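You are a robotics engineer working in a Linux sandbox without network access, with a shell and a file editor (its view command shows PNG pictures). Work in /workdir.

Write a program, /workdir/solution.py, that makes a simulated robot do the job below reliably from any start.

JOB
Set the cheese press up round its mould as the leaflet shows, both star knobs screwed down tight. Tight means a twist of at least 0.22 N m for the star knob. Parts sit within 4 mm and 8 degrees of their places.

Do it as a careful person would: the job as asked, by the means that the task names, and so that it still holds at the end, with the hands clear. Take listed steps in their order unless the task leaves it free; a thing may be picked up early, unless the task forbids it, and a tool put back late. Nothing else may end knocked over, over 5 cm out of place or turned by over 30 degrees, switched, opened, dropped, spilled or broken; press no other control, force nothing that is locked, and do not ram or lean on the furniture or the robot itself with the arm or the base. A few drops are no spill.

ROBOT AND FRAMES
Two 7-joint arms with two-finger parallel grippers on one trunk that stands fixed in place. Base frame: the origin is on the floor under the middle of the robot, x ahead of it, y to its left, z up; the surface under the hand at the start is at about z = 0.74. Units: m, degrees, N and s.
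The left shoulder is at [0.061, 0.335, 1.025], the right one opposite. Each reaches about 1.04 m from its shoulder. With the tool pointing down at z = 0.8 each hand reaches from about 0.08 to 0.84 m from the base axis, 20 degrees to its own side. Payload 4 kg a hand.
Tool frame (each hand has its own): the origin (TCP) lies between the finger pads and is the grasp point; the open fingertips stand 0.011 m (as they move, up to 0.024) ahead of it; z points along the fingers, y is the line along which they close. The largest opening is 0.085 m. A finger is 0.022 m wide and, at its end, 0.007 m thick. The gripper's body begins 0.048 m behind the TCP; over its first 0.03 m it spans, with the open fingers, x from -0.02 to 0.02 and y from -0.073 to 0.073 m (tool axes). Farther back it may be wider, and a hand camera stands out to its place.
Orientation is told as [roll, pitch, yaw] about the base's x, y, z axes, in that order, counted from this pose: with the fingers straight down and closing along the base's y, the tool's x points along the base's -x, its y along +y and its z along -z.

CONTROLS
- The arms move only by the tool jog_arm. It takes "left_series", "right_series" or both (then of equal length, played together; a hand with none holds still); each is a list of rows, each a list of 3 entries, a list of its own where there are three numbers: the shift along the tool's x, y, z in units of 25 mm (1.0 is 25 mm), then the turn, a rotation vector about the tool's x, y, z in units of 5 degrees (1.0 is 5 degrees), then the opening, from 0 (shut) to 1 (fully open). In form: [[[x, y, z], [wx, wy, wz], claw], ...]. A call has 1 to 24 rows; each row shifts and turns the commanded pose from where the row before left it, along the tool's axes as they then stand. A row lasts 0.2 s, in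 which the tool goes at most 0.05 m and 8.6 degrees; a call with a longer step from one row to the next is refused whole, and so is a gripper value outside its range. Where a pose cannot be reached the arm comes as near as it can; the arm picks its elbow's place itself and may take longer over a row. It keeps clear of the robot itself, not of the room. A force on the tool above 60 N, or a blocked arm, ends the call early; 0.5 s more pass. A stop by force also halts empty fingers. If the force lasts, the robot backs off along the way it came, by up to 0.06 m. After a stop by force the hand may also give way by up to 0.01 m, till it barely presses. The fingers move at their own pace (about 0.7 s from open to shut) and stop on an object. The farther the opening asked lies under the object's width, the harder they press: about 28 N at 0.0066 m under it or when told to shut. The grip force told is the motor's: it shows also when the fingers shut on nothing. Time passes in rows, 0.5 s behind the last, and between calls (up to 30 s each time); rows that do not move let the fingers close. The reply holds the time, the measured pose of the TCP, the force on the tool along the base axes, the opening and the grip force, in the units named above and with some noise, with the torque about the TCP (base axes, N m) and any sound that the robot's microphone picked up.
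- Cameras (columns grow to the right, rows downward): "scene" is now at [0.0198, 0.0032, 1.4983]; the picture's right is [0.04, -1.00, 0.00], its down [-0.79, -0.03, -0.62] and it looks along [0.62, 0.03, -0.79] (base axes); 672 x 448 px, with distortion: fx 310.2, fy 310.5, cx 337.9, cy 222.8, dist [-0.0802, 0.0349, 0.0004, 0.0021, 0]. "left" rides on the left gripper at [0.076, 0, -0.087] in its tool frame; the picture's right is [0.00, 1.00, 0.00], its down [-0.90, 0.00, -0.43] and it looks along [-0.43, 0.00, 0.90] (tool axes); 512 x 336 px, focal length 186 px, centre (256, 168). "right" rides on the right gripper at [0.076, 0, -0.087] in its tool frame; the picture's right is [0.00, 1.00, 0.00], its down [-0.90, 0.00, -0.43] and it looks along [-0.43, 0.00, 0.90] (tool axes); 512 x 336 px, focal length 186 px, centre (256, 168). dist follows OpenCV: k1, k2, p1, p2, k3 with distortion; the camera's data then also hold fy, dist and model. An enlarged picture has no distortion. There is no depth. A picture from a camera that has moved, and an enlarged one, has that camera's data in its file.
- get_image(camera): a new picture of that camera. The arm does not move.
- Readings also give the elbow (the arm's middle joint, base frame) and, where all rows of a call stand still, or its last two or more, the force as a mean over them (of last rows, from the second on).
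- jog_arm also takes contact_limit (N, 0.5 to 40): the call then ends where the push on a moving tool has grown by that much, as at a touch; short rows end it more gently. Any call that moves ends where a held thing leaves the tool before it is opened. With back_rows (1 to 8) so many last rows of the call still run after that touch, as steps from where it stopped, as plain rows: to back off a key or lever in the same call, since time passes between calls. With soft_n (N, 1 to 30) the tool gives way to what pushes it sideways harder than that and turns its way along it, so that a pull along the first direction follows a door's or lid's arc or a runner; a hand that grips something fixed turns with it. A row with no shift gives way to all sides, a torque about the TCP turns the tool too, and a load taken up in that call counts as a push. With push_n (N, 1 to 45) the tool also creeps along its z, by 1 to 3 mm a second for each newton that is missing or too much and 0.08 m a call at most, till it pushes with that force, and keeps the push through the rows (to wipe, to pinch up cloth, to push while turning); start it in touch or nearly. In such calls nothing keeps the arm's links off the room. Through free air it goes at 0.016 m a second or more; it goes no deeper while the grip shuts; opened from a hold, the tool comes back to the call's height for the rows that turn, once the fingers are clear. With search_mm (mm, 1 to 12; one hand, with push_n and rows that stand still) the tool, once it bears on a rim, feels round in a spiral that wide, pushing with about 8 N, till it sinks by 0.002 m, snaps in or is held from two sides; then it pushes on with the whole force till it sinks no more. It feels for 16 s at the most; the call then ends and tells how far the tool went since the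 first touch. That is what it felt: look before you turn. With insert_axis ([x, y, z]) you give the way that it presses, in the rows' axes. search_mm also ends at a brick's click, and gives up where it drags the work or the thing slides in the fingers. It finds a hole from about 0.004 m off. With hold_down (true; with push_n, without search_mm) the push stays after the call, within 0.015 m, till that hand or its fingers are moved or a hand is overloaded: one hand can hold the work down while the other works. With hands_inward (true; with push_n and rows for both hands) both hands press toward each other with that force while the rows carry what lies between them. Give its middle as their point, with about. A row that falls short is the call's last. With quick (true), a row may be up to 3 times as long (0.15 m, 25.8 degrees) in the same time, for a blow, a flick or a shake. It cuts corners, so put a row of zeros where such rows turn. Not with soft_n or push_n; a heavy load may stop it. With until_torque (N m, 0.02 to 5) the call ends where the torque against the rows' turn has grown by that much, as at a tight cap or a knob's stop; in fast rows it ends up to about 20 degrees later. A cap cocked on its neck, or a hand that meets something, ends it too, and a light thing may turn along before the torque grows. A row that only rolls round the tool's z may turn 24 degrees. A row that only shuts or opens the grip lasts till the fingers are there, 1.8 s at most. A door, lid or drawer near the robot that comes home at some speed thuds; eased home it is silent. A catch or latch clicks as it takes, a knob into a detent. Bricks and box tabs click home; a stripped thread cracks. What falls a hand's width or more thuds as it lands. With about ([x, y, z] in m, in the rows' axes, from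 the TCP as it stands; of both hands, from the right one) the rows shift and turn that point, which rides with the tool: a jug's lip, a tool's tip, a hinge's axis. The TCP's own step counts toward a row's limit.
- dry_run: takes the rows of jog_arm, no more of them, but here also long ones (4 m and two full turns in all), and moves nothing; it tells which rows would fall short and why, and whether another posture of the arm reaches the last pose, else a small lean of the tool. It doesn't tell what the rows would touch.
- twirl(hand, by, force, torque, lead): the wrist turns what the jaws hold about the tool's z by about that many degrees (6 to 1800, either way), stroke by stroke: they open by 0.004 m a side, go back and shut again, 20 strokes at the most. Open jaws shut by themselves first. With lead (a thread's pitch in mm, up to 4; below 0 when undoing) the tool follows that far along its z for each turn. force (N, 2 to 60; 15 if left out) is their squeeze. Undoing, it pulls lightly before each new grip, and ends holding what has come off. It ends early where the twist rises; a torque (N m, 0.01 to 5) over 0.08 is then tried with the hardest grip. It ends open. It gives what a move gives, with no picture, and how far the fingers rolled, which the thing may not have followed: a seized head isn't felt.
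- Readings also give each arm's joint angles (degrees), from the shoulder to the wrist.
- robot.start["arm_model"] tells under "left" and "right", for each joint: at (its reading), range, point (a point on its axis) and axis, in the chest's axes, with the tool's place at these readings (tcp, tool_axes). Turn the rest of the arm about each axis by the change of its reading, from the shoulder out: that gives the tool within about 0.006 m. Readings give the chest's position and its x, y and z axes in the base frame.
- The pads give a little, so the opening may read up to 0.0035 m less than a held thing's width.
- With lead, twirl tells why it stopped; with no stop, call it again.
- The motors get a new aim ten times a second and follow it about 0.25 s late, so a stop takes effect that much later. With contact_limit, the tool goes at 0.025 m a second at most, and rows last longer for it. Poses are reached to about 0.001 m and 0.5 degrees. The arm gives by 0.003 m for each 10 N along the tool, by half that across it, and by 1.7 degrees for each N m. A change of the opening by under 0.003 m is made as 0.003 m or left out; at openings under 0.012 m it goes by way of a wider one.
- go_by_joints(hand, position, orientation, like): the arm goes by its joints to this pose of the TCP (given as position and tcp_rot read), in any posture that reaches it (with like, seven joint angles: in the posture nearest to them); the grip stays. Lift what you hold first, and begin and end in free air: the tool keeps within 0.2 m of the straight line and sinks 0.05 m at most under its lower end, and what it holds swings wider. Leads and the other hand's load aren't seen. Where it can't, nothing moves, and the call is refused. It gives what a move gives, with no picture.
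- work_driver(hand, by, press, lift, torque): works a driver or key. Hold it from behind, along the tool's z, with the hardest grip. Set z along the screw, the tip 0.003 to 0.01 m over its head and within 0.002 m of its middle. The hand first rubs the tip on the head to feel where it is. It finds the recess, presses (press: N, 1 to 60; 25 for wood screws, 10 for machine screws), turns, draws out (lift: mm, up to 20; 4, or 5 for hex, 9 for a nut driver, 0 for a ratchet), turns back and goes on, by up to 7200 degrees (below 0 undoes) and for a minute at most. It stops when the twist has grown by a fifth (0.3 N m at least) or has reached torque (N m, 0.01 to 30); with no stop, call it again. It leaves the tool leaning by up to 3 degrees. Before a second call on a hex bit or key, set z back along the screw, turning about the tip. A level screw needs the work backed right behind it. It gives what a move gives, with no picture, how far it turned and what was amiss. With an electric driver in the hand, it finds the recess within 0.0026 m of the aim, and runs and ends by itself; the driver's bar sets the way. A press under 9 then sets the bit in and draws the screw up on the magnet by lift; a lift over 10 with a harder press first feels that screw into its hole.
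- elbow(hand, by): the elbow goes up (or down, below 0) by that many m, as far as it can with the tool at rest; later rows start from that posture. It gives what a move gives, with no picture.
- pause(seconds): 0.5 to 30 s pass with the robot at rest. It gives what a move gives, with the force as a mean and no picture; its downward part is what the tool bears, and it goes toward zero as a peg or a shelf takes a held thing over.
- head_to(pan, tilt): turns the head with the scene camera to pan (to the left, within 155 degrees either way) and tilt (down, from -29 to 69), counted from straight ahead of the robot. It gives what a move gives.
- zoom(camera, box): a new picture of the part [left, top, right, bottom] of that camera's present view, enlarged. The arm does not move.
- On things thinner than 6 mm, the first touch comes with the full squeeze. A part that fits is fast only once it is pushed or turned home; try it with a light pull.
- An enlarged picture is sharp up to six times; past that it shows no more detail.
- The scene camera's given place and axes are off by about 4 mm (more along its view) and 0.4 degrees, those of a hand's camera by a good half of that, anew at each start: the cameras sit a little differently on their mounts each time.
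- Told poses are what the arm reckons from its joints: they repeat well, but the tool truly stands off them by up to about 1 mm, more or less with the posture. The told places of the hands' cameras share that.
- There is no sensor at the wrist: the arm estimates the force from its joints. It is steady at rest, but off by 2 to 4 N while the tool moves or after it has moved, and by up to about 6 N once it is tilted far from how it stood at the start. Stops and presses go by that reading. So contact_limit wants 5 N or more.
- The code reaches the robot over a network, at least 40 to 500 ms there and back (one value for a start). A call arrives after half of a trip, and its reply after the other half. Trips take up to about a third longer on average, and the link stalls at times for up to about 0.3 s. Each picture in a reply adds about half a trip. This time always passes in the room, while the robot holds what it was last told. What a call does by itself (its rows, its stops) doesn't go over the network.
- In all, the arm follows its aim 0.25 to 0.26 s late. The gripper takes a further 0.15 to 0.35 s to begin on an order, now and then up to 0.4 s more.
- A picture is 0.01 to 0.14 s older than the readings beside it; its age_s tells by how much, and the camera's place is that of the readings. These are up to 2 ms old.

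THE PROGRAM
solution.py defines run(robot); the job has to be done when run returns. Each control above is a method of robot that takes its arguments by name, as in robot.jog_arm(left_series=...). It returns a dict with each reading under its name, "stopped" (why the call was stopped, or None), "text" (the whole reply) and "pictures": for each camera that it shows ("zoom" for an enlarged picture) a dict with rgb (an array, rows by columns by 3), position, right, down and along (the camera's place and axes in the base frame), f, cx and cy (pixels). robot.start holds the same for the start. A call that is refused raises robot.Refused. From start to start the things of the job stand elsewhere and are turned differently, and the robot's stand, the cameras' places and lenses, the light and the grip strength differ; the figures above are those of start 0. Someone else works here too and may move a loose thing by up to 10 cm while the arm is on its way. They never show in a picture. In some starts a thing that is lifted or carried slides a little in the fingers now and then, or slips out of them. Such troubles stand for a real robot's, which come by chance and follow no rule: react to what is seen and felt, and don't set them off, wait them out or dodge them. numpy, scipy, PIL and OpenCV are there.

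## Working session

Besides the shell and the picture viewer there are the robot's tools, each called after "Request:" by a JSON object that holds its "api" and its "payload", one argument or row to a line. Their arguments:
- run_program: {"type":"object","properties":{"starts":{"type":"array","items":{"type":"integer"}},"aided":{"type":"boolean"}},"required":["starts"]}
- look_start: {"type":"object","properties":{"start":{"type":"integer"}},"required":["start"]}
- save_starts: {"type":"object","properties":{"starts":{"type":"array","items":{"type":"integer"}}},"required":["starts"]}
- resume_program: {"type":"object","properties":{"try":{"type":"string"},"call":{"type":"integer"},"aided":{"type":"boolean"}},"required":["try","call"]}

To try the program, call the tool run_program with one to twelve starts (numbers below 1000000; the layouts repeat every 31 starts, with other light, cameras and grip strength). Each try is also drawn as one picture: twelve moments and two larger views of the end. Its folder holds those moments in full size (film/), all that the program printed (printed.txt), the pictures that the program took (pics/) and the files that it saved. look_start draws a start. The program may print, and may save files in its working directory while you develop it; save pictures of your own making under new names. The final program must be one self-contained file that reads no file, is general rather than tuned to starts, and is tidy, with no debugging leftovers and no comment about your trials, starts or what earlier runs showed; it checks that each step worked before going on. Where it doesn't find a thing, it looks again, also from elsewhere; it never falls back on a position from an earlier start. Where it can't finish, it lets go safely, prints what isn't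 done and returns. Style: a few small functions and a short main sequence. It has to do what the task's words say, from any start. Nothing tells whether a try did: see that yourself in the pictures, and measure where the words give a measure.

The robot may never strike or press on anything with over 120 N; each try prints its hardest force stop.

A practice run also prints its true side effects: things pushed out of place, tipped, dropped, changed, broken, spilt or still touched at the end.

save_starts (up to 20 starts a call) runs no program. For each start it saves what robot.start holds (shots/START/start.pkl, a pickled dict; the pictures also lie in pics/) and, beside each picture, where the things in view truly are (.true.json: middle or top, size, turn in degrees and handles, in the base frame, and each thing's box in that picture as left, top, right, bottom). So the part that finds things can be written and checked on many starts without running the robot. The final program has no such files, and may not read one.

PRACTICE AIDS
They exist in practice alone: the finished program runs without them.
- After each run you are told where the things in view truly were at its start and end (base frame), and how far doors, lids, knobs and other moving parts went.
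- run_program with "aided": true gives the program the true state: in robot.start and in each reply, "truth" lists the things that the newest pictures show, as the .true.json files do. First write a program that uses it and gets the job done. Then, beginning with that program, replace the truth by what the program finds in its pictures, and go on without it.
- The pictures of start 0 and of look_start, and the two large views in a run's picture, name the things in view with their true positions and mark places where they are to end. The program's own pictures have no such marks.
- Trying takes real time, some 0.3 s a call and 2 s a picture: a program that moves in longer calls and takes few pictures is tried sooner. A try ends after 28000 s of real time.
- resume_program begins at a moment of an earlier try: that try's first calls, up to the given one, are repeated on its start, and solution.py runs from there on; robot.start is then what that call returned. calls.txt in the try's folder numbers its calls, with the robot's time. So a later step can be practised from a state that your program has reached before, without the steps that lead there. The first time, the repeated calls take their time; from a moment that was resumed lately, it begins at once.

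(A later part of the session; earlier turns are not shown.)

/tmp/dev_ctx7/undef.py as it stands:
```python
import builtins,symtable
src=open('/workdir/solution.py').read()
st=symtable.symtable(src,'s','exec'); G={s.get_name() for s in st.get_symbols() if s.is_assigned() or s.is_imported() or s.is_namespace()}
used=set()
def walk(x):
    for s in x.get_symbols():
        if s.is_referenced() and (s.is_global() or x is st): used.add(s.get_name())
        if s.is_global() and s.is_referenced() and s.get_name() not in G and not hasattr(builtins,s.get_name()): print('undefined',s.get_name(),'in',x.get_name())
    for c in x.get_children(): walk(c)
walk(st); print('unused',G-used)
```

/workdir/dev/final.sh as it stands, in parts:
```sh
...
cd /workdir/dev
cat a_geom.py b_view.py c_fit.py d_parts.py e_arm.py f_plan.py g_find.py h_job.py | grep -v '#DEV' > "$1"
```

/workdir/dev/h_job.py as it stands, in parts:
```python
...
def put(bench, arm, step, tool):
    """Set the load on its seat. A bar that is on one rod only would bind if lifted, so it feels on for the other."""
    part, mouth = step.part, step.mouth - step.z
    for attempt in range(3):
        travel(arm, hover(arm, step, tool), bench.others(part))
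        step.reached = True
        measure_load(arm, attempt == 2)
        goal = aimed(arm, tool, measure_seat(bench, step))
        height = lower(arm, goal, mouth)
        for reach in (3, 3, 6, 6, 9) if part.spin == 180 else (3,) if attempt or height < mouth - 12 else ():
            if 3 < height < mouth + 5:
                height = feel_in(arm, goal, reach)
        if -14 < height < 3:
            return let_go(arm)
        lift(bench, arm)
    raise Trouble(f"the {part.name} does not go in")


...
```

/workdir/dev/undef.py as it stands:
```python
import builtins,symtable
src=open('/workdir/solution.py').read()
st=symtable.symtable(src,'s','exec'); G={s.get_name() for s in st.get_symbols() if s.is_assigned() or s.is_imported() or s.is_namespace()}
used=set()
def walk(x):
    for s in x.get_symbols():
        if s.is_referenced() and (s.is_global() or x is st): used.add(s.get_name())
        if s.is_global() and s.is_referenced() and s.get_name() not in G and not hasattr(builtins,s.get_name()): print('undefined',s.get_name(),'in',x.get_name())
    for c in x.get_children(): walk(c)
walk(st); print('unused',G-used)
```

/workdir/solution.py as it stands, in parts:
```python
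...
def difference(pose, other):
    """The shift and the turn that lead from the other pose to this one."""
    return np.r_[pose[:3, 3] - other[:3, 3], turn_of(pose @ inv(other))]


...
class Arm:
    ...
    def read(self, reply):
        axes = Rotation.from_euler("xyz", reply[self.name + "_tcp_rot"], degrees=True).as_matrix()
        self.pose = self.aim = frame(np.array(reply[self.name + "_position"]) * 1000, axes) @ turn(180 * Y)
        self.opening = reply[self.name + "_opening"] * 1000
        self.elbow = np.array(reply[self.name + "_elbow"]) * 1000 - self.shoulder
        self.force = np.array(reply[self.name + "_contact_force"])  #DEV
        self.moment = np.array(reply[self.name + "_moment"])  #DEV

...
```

```bash
cd /workdir/dev; cat x11.py x12.py; cat bl.sh; ls ../runs | tail -30; ./bl.sh 041 | head -120
```

```text
# ---- practice only: a bar is aimed askew twice, and a spring is doubted once
_measure_seat, _in_place, _back_out = measure_seat, in_place, back_out


def measure_seat(bench, step):
    rng = DEV.setdefault("rng", np.random.default_rng(int(abs(bench.robot.start["pictures"]["scene"]["f"]) * 1000)))
    if "askew" not in DEV:
        DEV["askew"] = {"dark bar": 2, "pale bar": 2 * int(rng.random() < .35)}
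        DEV["by"], DEV["rod"] = rng.uniform(1.2, 2.8) * rng.choice([-1, 1]), ROD_X * rng.choice([-1, 1])
    seat = _measure_seat(bench, step)
    if DEV["askew"].get(step.part.name):
        DEV["askew"][step.part.name] -= 1
        note("TROUBLE askew", step.part.name, DEV["by"])
        return swung(seat, apply(seat, DEV["rod"] * X), DEV["by"])
    return seat


def back_out(arm, step):
    _back_out(arm, step)
    note("TROUBLE backed out", arm.force, arm.moment)


def in_place(bench, step):
    good = _in_place(bench, step)
    if good and step.part.name == "spring" and not DEV.get("doubted"):
        DEV["doubted"] = True
        return False
    return good


# ---- practice only: both bars aimed askew onto the bare rods
_measure_seat = measure_seat


def measure_seat(bench, step):
    seat, rng = _measure_seat(bench, step), DEV["rng"]
    if step.part.name not in DEV:
        DEV[step.part.name] = by = rng.uniform(.9, 2.6) * rng.choice([-1, 1])
        note("TROUBLE askew", step.part.name, by, "grip at", inv(bench.working.hold)[0, 3])
        return swung(seat, apply(seat, ROD_X * rng.choice([-1, 1]) * X), by)
    return seat


def set_up_press(bench):
    DEV["rng"] = np.random.default_rng(int(abs(bench.robot.start["pictures"]["scene"]["f"]) * 1000))
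    for arm in bench.arms:
        persist(bench, partial(unfold, arm), "arm")
    persist(bench, partial(find_all, bench), "the press was not found")
    for step in (bench.steps[4], bench.steps[10]):
        try:
            inspect(bench, step.part)
        except Trouble:
            survey(bench, [overview(bench)], TONES)
            inspect(bench, step.part)
        carry(bench, step)
        note("TROUBLE IN", step.part.name)
        step.part.pose = bench.base.pose @ frame(26 * Z)
        bench.seated.append(step.part)
#!/bin/bash
for d in /workdir/runs/$1*; do echo "== $(basename $d)"; grep -E "askew|lowered|felt|swept|STOP|TROUBLE" $d/log.txt | sed -E 's/^\[([0-9]+) r[0-9]+ c[0-9]+\] +/\1 /; s/  +/ /g; s/jog_arm stopped in//; s/\((left|right) hand\)//; s/the force on the tool changed by as much as was asked; the comma?n?/contact/; s/it sank and bears again, or is held from two sides; the commande?d?/sank/' | grep -vE "STOP.*(contact|sank)" | cut -c1-120; done
038_start235
038_start238
038_start24
038_start240
038_start25
038_start26
038_start27
038_start28
038_start29
038_start30
040_start253
040_start256
040_start258
040_start259
040_start269
040_start272
040_start273
040_start274
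040_start275
040_start276
040_start277
040_start278
041_start284
041_start289
041_start290
041_start300
041_start303
041_start304
041_start307
041_start308
== 041_start284
95 STOP left  row 7 : the held thing left the tool; the commanded pose is now the measu [685.7 57.4 939.8] [ 0.7 -0.8 -0
== 041_start289
98 TROUBLE askew pale bar -2.22 grip at 0.06
108 lowered [-0.05 1.15 60.25 -0.02 -0.27 -0.11] [-0.5 1.1 1. ] [-0.9 3.1 1.6] [-0.24 -0.21 0.05]
126 felt [ 2.85 5.85 54.95 -0.55 0.2 2.78] [-1.7 -1.7 7. ] [ 0.06 -0.13 0.03]
139 felt [ 3.55 3.65 13.05 -2.25 -1.41 2.92] [0.4 1.2 0.8] [ 0.07 -0.08 0.15]
152 felt [ 1.65 2.35 -36.75 -1.66 -1.27 2.61] [-4.4 2.7 2.2] [ 0. -0.31 -0.04]
174 lowered [ 0.23 0.7 -1.12 -0.01 0.13 0.25] [-0.7 0.9 0. ] [ 0.3 1.5 -1.3] [-0.18 0.1 0.05]
178 TROUBLE IN pale bar
202 TROUBLE askew dark bar 2.16 grip at 0.00
212 lowered [ 0.45 -0.14 10.42 0.29 0.16 -0.05] [-0.6 0.6 0.1] [0.6 0.4 0.7] [-0.07 -0.06 0.12]
225 felt [-3.45 -8.44 10.62 -0.89 -0.77 -1.94] [ 4.2 -5.8 8.5] [-0.19 -0.12 -0.14]
234 felt [ 0.75 -16.94 10.12 -0.61 0.14 -2.15] [-0.5 3.7 1.2] [-0.4 -0.06 0.01]
253 felt [ 1.85 -10.74 10.42 -0.51 0.25 -4.95] [-5. -0.3 7.2] [-0.06 0.05 -0.27]
271 felt [-2.35 -9.44 9.62 -0.81 -0.07 -0.95] [-2.5 1.5 7.4] [-0.35 -0.05 0. ]
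288 felt [ -2.55 -11.74 11.42 -0.23 0.44 0.65] [-5.7 6.3 5.1] [-0.22 0.21 -0.23]
== 041_start290
111 TROUBLE askew pale bar 1.49 grip at -11.73
124 lowered [ 1.19 -0.11 69.86 -0.46 0.1 0.02] [ 1.1 0.5 -0.9] [1.9 2.2 1. ] [-0.6 -0.04 -0.2 ]
129 felt [ 1.19 1.39 62.96 -3.77 -0.31 -0.64] [2.4 1.9 0.3] [-0.62 -0.06 -0.33]
138 felt [ 4.59 1.99 54.56 -2.96 -0.08 2.03] [2.1 0.4 0.1] [-0.36 -0.09 -0.31]
155 felt [ 3.69 -0.01 -12.34 4.13 0.83 2.21] [ 2.5 -1. 0.9] [-0.42 0.04 -0.17]
160 TROUBLE IN pale bar
193 TROUBLE askew dark bar -2.57 grip at 9.65
208 lowered [ 0.01 1.36 8.91 0.03 -0.31 -0.21] [ 2.1 2.6 -0.5] [2.7 2.1 0.9] [-0.44 -0.11 -0.26]
225 felt [-0.39 1.46 8.61 -0.06 -0.56 0.35] [6.1 3.5 4.2] [-0.35 -0.16 -0.48]
242 felt [-0.59 1.56 8.71 0.25 -0.46 2.89] [5.9 4.8 5.3] [-0.44 -0.08 -0.19]
261 felt [-4.09 1.66 8.61 -0.14 -0.65 2.31] [ 7. -3.5 4.3] [-0.38 0.12 -0.38]
280 felt [-5.19 -0.84 7.01 -0.06 -0.48 0.5 ] [ 6.4 -4.5 4.3] [-0.75 0.03 -0.23]
286 felt [-5.79 -0.54 6.51 0.69 0.4 0.05] [-0.3 4.4 -1.4] [-0.66 0. -0.16]
== 041_start300
110 TROUBLE askew pale bar -2.25 grip at -6.83
118 lowered [ 0.84 0.33 70.98 0.09 0.11 0.06] [ 0.7 1.2 -0.6] [1.1 1.1 2.4] [-0.22 -0.08 0.26]
121 felt [ 0.04 -1.27 59.78 1.29 0.16 0.36] [-0.9 0.6 2.3] [-0.2 -0.27 0.14]
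133 felt [ -4.96 -10.27 57.18 1.3 -0. 0.75] [-1. 2. -1.3] [-0.11 -0.23 -0.1 ]
149 felt [-11.96 8.53 -9.32 1.22 -0.31 3.42] [0.4 2.2 2.9] [-0.09 -0.22 0.2 ]
154 TROUBLE IN pale bar
185 TROUBLE askew dark bar -1.33 grip at -8.54
194 lowered [ 0.66 -1.32 13.73 0.32 0.1 0.07] [ 2.3 2.3 -0.6] [ 1.6 1.6 -0.2] [-0.15 0.09 0.47]
213 felt [ 1.46 -6.02 10.83 0.62 0.06 -1.73] [-4.4 3.4 4.8] [-0.05 -0.13 -0.09]
225 felt [ 2.26 -14.42 9.83 0.69 -0.35 0.64] [0.6 4.7 2.6] [-0.14 -0.09 0.2 ]
243 felt [ 6.06 -25.62 10.63 1.02 0. -3.03] [-2. 8.2 5.5] [-0.05 0. -0.04]
261 felt [ 5.56 -35.02 9.73 0.29 -0.25 -2.19] [-5.2 -3.1 7.2] [-0.27 -0.01 0.09]
279 felt [ 1.96 -46.72 8.93 0.14 -1.23 -6.79] [2.3 0.4 6.1] [-0.38 -0.37 -0.25]
== 041_start303
97 TROUBLE askew pale bar 1.49 grip at -3.87
106 lowered [-0.21 -0.76 60.78 0.09 0.04 0.24] [-0.3 0.1 2.1] [1.4 0.4 4.5] [-0.25 0.13 0.18]
112 felt [-1.31 -1.56 55.38 0.2 -0.42 0.25] [ 1. -0.3 3.5] [-0.13 0.12 0.1 ]
124 felt [ -0.31 0.14 -19.62 -4.11 0.06 0.57] [1.8 0.3 3. ] [-0.21 0.17 0.12]
144 lowered [ 0.28 -0.1 -0.57 0.06 0.07 0.05] [-0.4 0.3 0.2] [1.1 0.1 2. ] [-0.28 0.16 0.2 ]
149 TROUBLE IN pale bar
179 TROUBLE askew dark bar -1.08 grip at 4.44
188 lowered [ 0.06 0.06 23.59 -0.05 -0.05 -0.27] [ 0.4 -0.3 1.9] [ 2.2 -1.1 3.2] [-0.13 0.29 0.2 ]
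198 felt [ -1.64 -1.74 -56.81 3.73 0.52 -0.56] [1.8 0.5 1.2] [-0.27 0.18 0.13]
216 lowered [ 0.08 -0.27 -1.3 -0.02 -0.04 -0.21] [1.2 0.3 1.7] [-0.1 0.3 2.2] [-0.33 0.03 0.01]
220 TROUBLE IN dark bar
== 041_start304
97 TROUBLE askew pale bar 1.95 grip at -2.78
107 lowered [ 0.25 -0.08 70.78 -0.07 -0.17 -0.02] [ 0.6 1.9 -0.9] [1. 2.6 0.5] [-0.53 0.32 0.22]
111 felt [-0.35 1.92 62.18 -1.56 0.09 -0.38] [1.3 2.1 0.7] [-0.17 0.18 0.21]
122 felt [ 2.35 2.22 52.98 -1.08 -0.65 2.89] [ 1.2 0.7 -0.6] [0. 0.04 0.22]
129 felt [ 2.65 1.02 33.48 -0.28 -0.66 2.58] [1.9 0.8 0.7] [-0.07 0.22 0.23]
141 felt [ 2.75 0.72 -46.52 0.24 0.31 3.49] [ 1.9 2. -1.3] [-0.18 -0.04 -0.01]
165 lowered [-0.15 -0.25 -0.15 0.16 -0.11 0.09] [-0.7 1.3 -1.2] [0.6 4.2 0.9] [-0.19 -0.02 0.28]
170 TROUBLE IN pale bar
213 TROUBLE askew dark bar 2.20 grip at -2.11
223 lowered [ 0.03 -0.11 23.42 -0.4 -0.07 0.11] [ 0.6 -0.4 -3. ] [-0.6 0.7 -0.7] [-0.21 -0.02 0.16]
228 felt [ 0.43 3.59 12.02 -3.41 -0.29 -0.12] [ 0.5 1.1 -2.1] [-0.33 0.13 0.08]
244 felt [ 2.93 8.59 12.02 -2.93 -0.51 -3.36] [-3. 7. 4.1] [0.17 0.22 0.04]
262 felt [-1.77 9.99 9.92 -4.58 -0.78 -6.73] [-0.3 -1.7 4.7] [-0.14 -0.02 0.18]
278 felt [ -6.17 7.79 -61.78 3.84 2.12 -9.81] [ 1.7 -4.1 -0.8] [0.14 0.19 0.1 ]
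297 lowered [ 0.07 0.62 -1.55 -0.15 0.2 -0.05] [ 1. -0.4 -2. ] [-0.6 -1. -1.2] [ 0.11 -0.11 0.29]
302 TROUBLE IN dark bar
== 041_start307
95 TROUBLE askew pale bar 1.16 grip at -4.23
105 lowered [ 0.19 -1.02 59.78 0.29 0.16 0.07] [ 0.4 -0.8 -0.7] [ 1.3 -0.8 0.3] [0.31 0.19 0.18]
112 felt [-0.41 -1.52 52.68 -0.62 -0.76 -0.2 ] [1.5 0. 0.3] [ 0.11 0.12 -0.02]
121 felt [ 0.09 -0.52 -23.92 -2.92 -0.45 -0.28] [ 1.6 -0.4 0.3] [0.05 0.22 0.11]
143 lowered [-0.19 0.04 -0.87 0.04 -0.08 0.14] [ 1.9 0.5 -0.2] [ 1.5 -0.4 -0.4] [ 0.11 0.22 -0.01]
148 TROUBLE IN pale bar
173 STOP right  row 7 : the held thing left the tool; the commanded pose is now the meas [613. -46.3 931.7] [-0.1 -0.4 -
== 041_start308
95 TROUBLE askew pale bar 1.16 grip at -0.07
106 lowered [ 0.46 -0.34 64.59 0.38 0. -0.03] [-1.6 1.7 -1.6] [-0.4 1. -1.1] [-0.29 -0.25 -0.1 ]
120 felt [-3.74 -0.44 28.29 -1.62 -0.06 -0.83] [-0.7 0.1 0.3] [-0.1 -0.26 0.06]
128 felt [ -2.54 -0.04 -37.11 -3.13 -0.53 -0.81] [-0.3 2.3 -1.1] [-0.52 -0.06 0.06]
149 lowered [ 0.41 0.06 28.63 -0.3 -0.09 -0.25] [-2.1 2. -0.6] [-2.5 0.8 -1.4] [-0.18 -0.19 0. ]
156 felt [ 1.41 -0.44 14.33 0.01 0. 0.35] [-0.7 0.3 0.4] [-0.13 -0.2 -0.02]
163 felt [ 1.41 -0.14 -36.17 0.21 0.2 0.13] [-0.7 0. -0.2] [-0.11 -0.15 0.06]
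183 lowered [-0.79 -0.42 35.95 0.22 -0.03 0.09] [-2. -0.8 0.4] [-0.8 1.7 1. ] [-0.47 -0.19 0.04]
191 felt [ -0.19 1.18 -38.55 0.02 -0.13 -0.31] [-1.4 0. 1.8] [ 0.03 -0.11 0.14]
```

```bash
cd /workdir/dev; cp -r /workdir/dev /tmp/dev_ctx13; python3 - <<'E'
s=open('h_job.py').read()
a="""        for reach in (3, 3, 6, 6, 9) if part.spin == 180 else (3,) if attempt or height < mouth - 12 else ():
            if 3 < height < mouth + 5:
"""
b="""        for reach in (3, 3, 5, 5) if part.spin == 180 else (3,) if attempt or height < mouth - 12 else ():
            if 3 < height < mouth + 5 and np.linalg.norm(difference(arm.pose, goal)[:2]) < 12:
"""
assert a in s
open('h_job.py','w').write(s.replace(a,b))
E
./final.sh /workdir/solution.py; cd /workdir; python3 dev/undef.py; python3 -m py_compile solution.py; wc solution.py; grep -n "DEV\|note(\|dev_\|save_state\|open(" solution.py; cp solution.py /tmp/sol_final2.py; cp solution.py dev/sol_final2.txt; sed -n 1,330p solution.py
```

```text
unused {'run'}
 1671 10168 78020 solution.py
"""Sets the cheese press up round its mould in the leaflet's order, and screws both star knobs down tight.

Each part is found by fitting its shape to the edges in the pictures, carried to its seat, and looked at there.
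Lengths are in mm, angles in degrees, poses are 4x4 matrices.
"""
from contextlib import suppress
from copy import copy
from dataclasses import dataclass
from functools import cache, partial
from itertools import product, zip_longest

import cv2
import numpy as np
from numpy.linalg import inv
from scipy.spatial.transform import Rotation

X, Y, Z = np.eye(3)


# ---------------------------------------------------------------- poses

def unit(v):
    return v / np.maximum(np.linalg.norm(v, axis=-1, keepdims=True), 1e-9)


def frame(at=(0, 0, 0), axes=np.eye(3)):
    pose = np.eye(4)
    pose[:3, :3], pose[:3, 3] = axes, at
    return pose


def turn(vector):
    return frame(axes=Rotation.from_rotvec(vector, degrees=True).as_matrix())


def turn_of(pose):
    return Rotation.from_matrix(pose[:3, :3]).as_rotvec(degrees=True)


def apply(pose, points):
    return np.asarray(points, float) @ pose[:3, :3].T + pose[:3, 3]


def nudged(pose, shift=(0, 0, 0), vector=(0, 0, 0)):
    """The pose shifted, and turned about its own origin, along the outer axes."""
    return frame(pose[:3, 3] + shift, turn(vector)[:3, :3] @ pose[:3, :3])


def raised(pose, height):
    return frame(pose[:3, 3] + height * Z, pose[:3, :3])


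def difference(pose, other):
    """The shift and the turn that lead from the other pose to this one."""
    return np.r_[pose[:3, 3] - other[:3, 3], turn_of(pose @ inv(other))]


def angle(a, b):
    return np.degrees(np.arccos(np.clip(unit(a) @ unit(b), -1, 1)))


def heading(v):
    return np.degrees(np.arctan2(v[1], v[0]))


def spaced(first, last, longest):
    return np.linspace(first, last, 1 + int(np.ceil(abs(last - first) / longest)))


# ---------------------------------------------------------------- shapes

@dataclass
class Shape:
    """Edges are rows of (point, tangent, radius): with a radius, the outline of a round bar."""
    edges: np.ndarray
    distance: callable

    def __add__(self, other):
        return Shape(np.vstack([self.edges, other.edges]),
                     lambda p: np.minimum(self.distance(p), other.distance(p)))

    def placed(self, pose):
        edges = np.c_[apply(pose, self.edges[:, :3]), self.edges[:, 3:6] @ pose[:3, :3].T, self.edges[:, 6]]
        back = inv(pose)
        return Shape(edges, lambda p: self.distance(apply(back, p)))


def path(points, radius=0):
    middles, tangents = (points[1:] + points[:-1]) / 2, unit(np.diff(points, axis=0))
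    return np.vstack([np.c_[middles, tangents, np.full(len(middles), r)] for r in {radius, -radius}])


def line(a, b, radius=0, step=3):
    return path(np.linspace(a, b, 2 + int(np.linalg.norm(np.subtract(a, b)) / step)), radius)


def circle(radius, z, x=0, wave=lambda a: 1):
    a = np.radians(np.arange(-.5, 360))
    rows = path(np.c_[x + radius * wave(a) * np.cos(a), radius * wave(a) * np.sin(a), np.full(len(a), z)])
    return rows[::12 if radius < 7 else 6 if radius < 25 else 4]


def revolved(profile, wave=lambda a: 1):
    """A solid turned from a closed (radius, height) profile that runs outward along its underside first."""
    corners = np.array(profile, float)
    low = np.array([-4, corners[:, 1].min() - 4])
    high = corners.max(0) + 4
    mask = np.zeros(((high - low) * 8).astype(int)[::-1] + 1, np.uint8)
    drawn = np.where([True, False] & (corners == 0), low, corners)
    cv2.fillPoly(mask, [np.round((drawn - low) * 8).astype(np.int32)], 1)
    table = (cv2.distanceTransform(1 - mask, cv2.DIST_L2, 5) - cv2.distanceTransform(mask, cv2.DIST_L2, 5)) / 8

    def distance(p):
        r, z = np.hypot(p[..., 0], p[..., 1]) / wave(np.arctan2(p[..., 1], p[..., 0])), p[..., 2]
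        near_r, near_z = np.minimum(r, high[0] - .2), np.clip(z, low[1], high[1] - .2)
        inner = table[((near_z - low[1]) * 8 + .5).astype(int), ((near_r - low[0]) * 8 + .5).astype(int)]
        return inner + np.hypot(r - near_r, z - near_z)

    edges = [circle(r, z, wave=wave) for r, z in corners if r > 0]
    edges += [line((0, 0, z0), (0, 0, z1), r0, 1.5) for (r0, z0), (r1, z1) in zip(corners, corners[1:])
              if r0 == r1 and z1 > z0 + 4 and wave(0) == 1]
    return Shape(np.vstack(edges), distance)


def box(size, rounding=0):
    half = np.array(size) / 2
    corners = np.array(list(product((-1, 1), repeat=3))) * (half - rounding)
    edges = [line(a, b, rounding, 3 if np.abs(a - b).sum() < 40 else 6) for a, b in product(corners, corners)
             if (a != b).sum() == 1 and a.sum() < b.sum()]

    def distance(p):
        out = np.abs(p) - half + rounding
        return np.linalg.norm(np.maximum(out, 0), axis=-1) + np.minimum(out.max(-1), 0) - rounding

    return Shape(np.vstack(edges), distance)


def block(low, high, rounding=0):
    return box(np.subtract(high, low), rounding).placed(frame(np.add(low, high) / 2))


def with_edges(shape, *edges):
    return Shape(np.vstack([shape.edges, *edges]), shape.distance)


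def coil(radius, wire, turns, heights):
    """A spring whose wire is at the given heights after the given numbers of turns."""
    t = np.linspace(0, turns[-1], int(24 * turns[-1]) + 1)
    points = np.c_[radius * np.cos(2 * np.pi * t), radius * np.sin(2 * np.pi * t), np.interp(t, turns, heights)]

    def distance(p):
        laps = np.arctan2(p[..., 1], p[..., 0])[..., None] / (2 * np.pi) % 1 + np.arange(np.ceil(turns[-1]))
        gap = np.abs(np.interp(laps, turns, heights) - p[..., 2:]).min(-1)
        return np.hypot(np.hypot(p[..., 0], p[..., 1]) - radius, gap) - wire

    return Shape(path(points, wire), distance)


# ---------------------------------------------------------------- pictures

class View:
    """A picture with the pose of its camera, and whatever may stand in front of the things sought."""

    def __init__(self, picture, pose, screens=(), faint=.15):
        self.rgb, self.pose, self.screens, self.faint = picture["rgb"], pose, screens, faint
        self.f, self.centre = picture["f"], np.array([picture["cx"], picture["cy"]]) - .5
        tone = cv2.GaussianBlur(np.sqrt(self.rgb.astype(np.float32) + 8), (0, 0), 1)
        self.slope = [cv2.Sobel(tone, -1, 1, 0) / 8, cv2.Sobel(tone, -1, 0, 1) / 8]
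        self.lines = self.thin_lines()

    def thin_lines(self):
        """For each pixel on an edge, the cosine and sine of twice its direction, times its clearness."""
        gx, gy = self.slope
        both = np.dstack([(gx * gx - gy * gy).sum(2), 2 * (gx * gy).sum(2)])
        power = np.linalg.norm(both, axis=2)
        way = np.arctan2(both[..., 1], both[..., 0]) / 2
        step = np.dstack([np.cos(way), np.sin(way)])
        grid = np.dstack(np.meshgrid(np.arange(power.shape[1]), np.arange(power.shape[0])))
        ridge = (power >= sample(power, grid + step)) & (power > sample(power, grid - step))
        floor = self.faint ** 2 + 6 * np.percentile(power, 35)
        return (both * (ridge / (power + floor))[..., None]).astype(np.float32)

    def past(self, others, part):
        """The same view, knowing that the other parts may hide this one."""
        sight = np.linspace(part.middle, self.pose[:3, 3], 30)
        view = copy(self)
        view.screens = [*self.screens, *(o for o in others if o.distance(sight).min() < part.radius)]
        return view

    def project(self, points, shifts=None):
        """The points' pixels; with shifts, a row of them for each shift."""
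        q = np.moveaxis(apply(inv(self.pose), points), -1, 0)
        if shifts is not None:
            q = q[:, None].astype(np.float32) + (shifts @ self.pose[:3, :3]).T[..., None].astype(np.float32)
        depth = np.maximum(q[2], 1) / self.f
        return np.stack([q[0] / depth + float(self.centre[0]), q[1] / depth + float(self.centre[1])], -1)

    def scale(self, point):
        """Pixels for each mm at that point."""
        return self.f / apply(inv(self.pose), point)[2]

    def on_level(self, pixels, z):
        rays = np.insert((np.asarray(pixels) - self.centre) / self.f, 2, 1, axis=-1) @ self.pose[:3, :3].T
        return self.pose[:3, 3] + rays * (z - self.pose[2, 3]) / rays[..., 2:]

    def outline(self, shape, pose):
        """The shape's edge points that show in this picture, with their pixels and their normals there.
        Of points that fall together, one is kept."""
        eye = apply(inv(pose), self.pose[:3, 3])
        points, tangents, radii = shape.edges[:, :3], shape.edges[:, 3:6], shape.edges[:, 6:]
        sight = eye - points
        side = unit(np.cross(tangents, sight))
        toward = np.cross(side, tangents)
        share = radii / np.maximum((toward * sight).sum(1, keepdims=True), 1.01 * np.abs(radii) + 1e-9)
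        points = points + radii * (side * np.sqrt(1 - share ** 2) + toward * share)
        pixels = self.project(apply(pose, points))
        keep = ((pixels > 3) & (pixels < np.array(self.rgb.shape[1::-1]) - 4)).all(1)
        points, tangents, pixels = points[keep], tangents[keep], pixels[keep]
        rays = points[:, None] + unit(eye - points)[:, None] * np.geomspace(1, 110, 34)[:, None]
        keep = shape.distance(rays).min(1, initial=9) > -.25
        for screen in self.screens:
            keep[keep] = in_sight(apply(pose, points[keep]), self.pose[:3, 3], screen)
        cells = np.floor(pixels[keep] / (.7 * self.scale(apply(pose, shape.edges[0, :3])))) @ (1, 1e5)
        keep = np.flatnonzero(keep)[np.sort(np.unique(cells, return_index=True)[1])]
        points, pixels = points[keep], pixels[keep]
        along = unit(self.project(apply(pose, points + .1 * tangents[keep])) - pixels)
        return apply(pose, points), pixels, along[:, ::-1] * (1, -1)

    def nearest_edges(self, pixels, normals, reach):
        """How far along each normal the best edge lies, and how clear it is."""
        steps = np.arange(-np.ceil(reach) - 1, np.ceil(reach) + 2)
        spots = pixels[:, None] + normals[:, None] * steps[:, None]
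        along = normals[:, None, ::-1] * (1, -1)
        gx, gy = (sum(sample(g, spots + k * along) for k in (-2, 0, 2)) / 3 for g in self.slope)
        nx, ny = normals[:, None, :1], normals[:, None, 1:]
        across = np.linalg.norm(gx * nx + gy * ny, axis=2)
        slanted = np.linalg.norm(gx * ny - gy * nx, axis=2)[:, 1:-1]
        before, here, after = across[:, :-2], across[:, 1:-1], across[:, 2:]
        peak = (here >= before) & (here > after) & (here > 2 * slanted)
        offset = steps[1:-1] + np.where(peak, (before - after) / np.minimum(before - 2 * here + after, -1e-9) / 2, 0)
        clear = peak * here ** 2 / (here ** 2 + self.faint ** 2)
        best = np.arange(len(pixels)), (clear * np.exp(-(offset / reach) ** 2)).argmax(1)
        return offset[best], clear[best]


def in_sight(points, eye, screen):
    """Which of the points the screen does not hide from the eye."""
    way, span = unit(eye - points), np.linalg.norm(eye - points, axis=1)
    gone, clear = np.ones(len(points)), np.ones(len(points), bool)
    while (going := np.flatnonzero(clear & (gone < span))).size:
        room = screen.distance(points[going] + way[going] * gone[going, None])
        clear[going] = room > .3
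        gone[going] += np.maximum(room, 3)
    return clear


def sample(image, spots):
    """The image's values at rows of pixels."""
    return np.concatenate([cv2.remap(image, some.astype(np.float32), None, cv2.INTER_LINEAR)
                           for some in np.split(spots, range(30000, len(spots), 30000))])


# ---------------------------------------------------------------- fitting shapes to pictures

def edge_equations(shape, pose, view, reach):
    """Weighted rows that tie a shift and a turn of the pose to the edges seen within reach mm."""
    points, pixels, normals = view.outline(shape, pose)
    if len(points) == 0:
        return np.zeros((0, 6)), np.zeros(0)
    reach = max(reach * view.scale(points.mean(0)), 1.5)
    offset, clear = view.nearest_edges(pixels, normals, reach)
    depth = apply(inv(view.pose), points)[:, 2:]
    pull = np.c_[normals * view.f, -(normals * (pixels - view.centre)).sum(1)] / depth @ view.pose[:3, :3].T
    rows = np.c_[pull, np.radians(np.cross(points - pose[:3, 3], pull))]
    weight = np.sqrt(clear) / (1 + (2.5 * offset / reach) ** 2) / (reach / 1.5)
    return rows * weight[:, None], offset * weight


def refine(shape, pose, views, stiffness, reaches):
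    """Pull the pose onto the edges; the 6x6 stiffness holds it back toward where it began."""
    first = pose
    for reach in reaches:
        moved = difference(pose, first)
        rows, offsets = zip(*(edge_equations(shape, pose, view, reach) for view in views))
        step = np.linalg.lstsq(np.vstack([*rows, stiffness]), np.concatenate([*offsets, -stiffness @ moved]))[0]
        pose = nudged(pose, step[:3], step[3:])
    return pose


def stiff(shifts, turns, axes=np.eye(3)):
    """Stiffness for the given spreads of shift and turn along the given axes."""
    spreads = np.r_[np.ones(3) * shifts, np.ones(3) * turns]
    return np.kron(np.eye(2), axes.T) / spreads[:, None]


def hits(shape, pose, views):
    """For each of the shape's visible edge points, how well the pictures show it."""
    found = [np.zeros(8)]
    for view in views:
        points, pixels, normals = view.outline(shape, pose)
        if len(points):
            slack = max(.3 * view.scale(points.mean(0)), 1)
            offset, clear = view.nearest_edges(pixels, normals, slack)
            found.append(clear * np.exp(-(offset / slack) ** 2))
    return np.concatenate(found)


def evidence(shape, pose, views):
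    """How many more of the shape's edge points the pictures show than chance would."""
    return (hits(shape, pose, views) - .24).sum()


def matches(shape, guesses, views, shifts, blur):
    """How well the shape meets the pictures' edges, for each guessed pose moved by each shift."""
    totals, counts = np.zeros((len(guesses), len(shifts))), np.full((len(guesses), 1), 8)
    for view in views:
        shrink = min(1, 1.2 / (blur * view.scale(guesses[0][:3, 3])))
        lines = cv2.resize(view.lines, None, fx=shrink, fy=shrink, interpolation=cv2.INTER_AREA)
        lines = cv2.GaussianBlur(lines, (0, 0), 1.2) / shrink
        for i, pose in enumerate(guesses):
            points, _, normals = view.outline(shape, pose)
            if len(points) == 0:
                continue
            some = slice(None, None, 1 + len(points) // 140)
            nx, ny = normals[some].T.astype(np.float32)
            for batch in (slice(j, j + 500) for j in range(0, len(shifts), 500)):
                found = sample(lines, (view.project(points[some], shifts[batch]) + .5) * shrink - .5)
                match = found[..., 0] * (nx * nx - ny * ny) + found[..., 1] * (2 * nx * ny)
                totals[i, batch] += np.clip(match, -.1, .3).mean(1) * len(points)
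            counts[i] += len(points)
```

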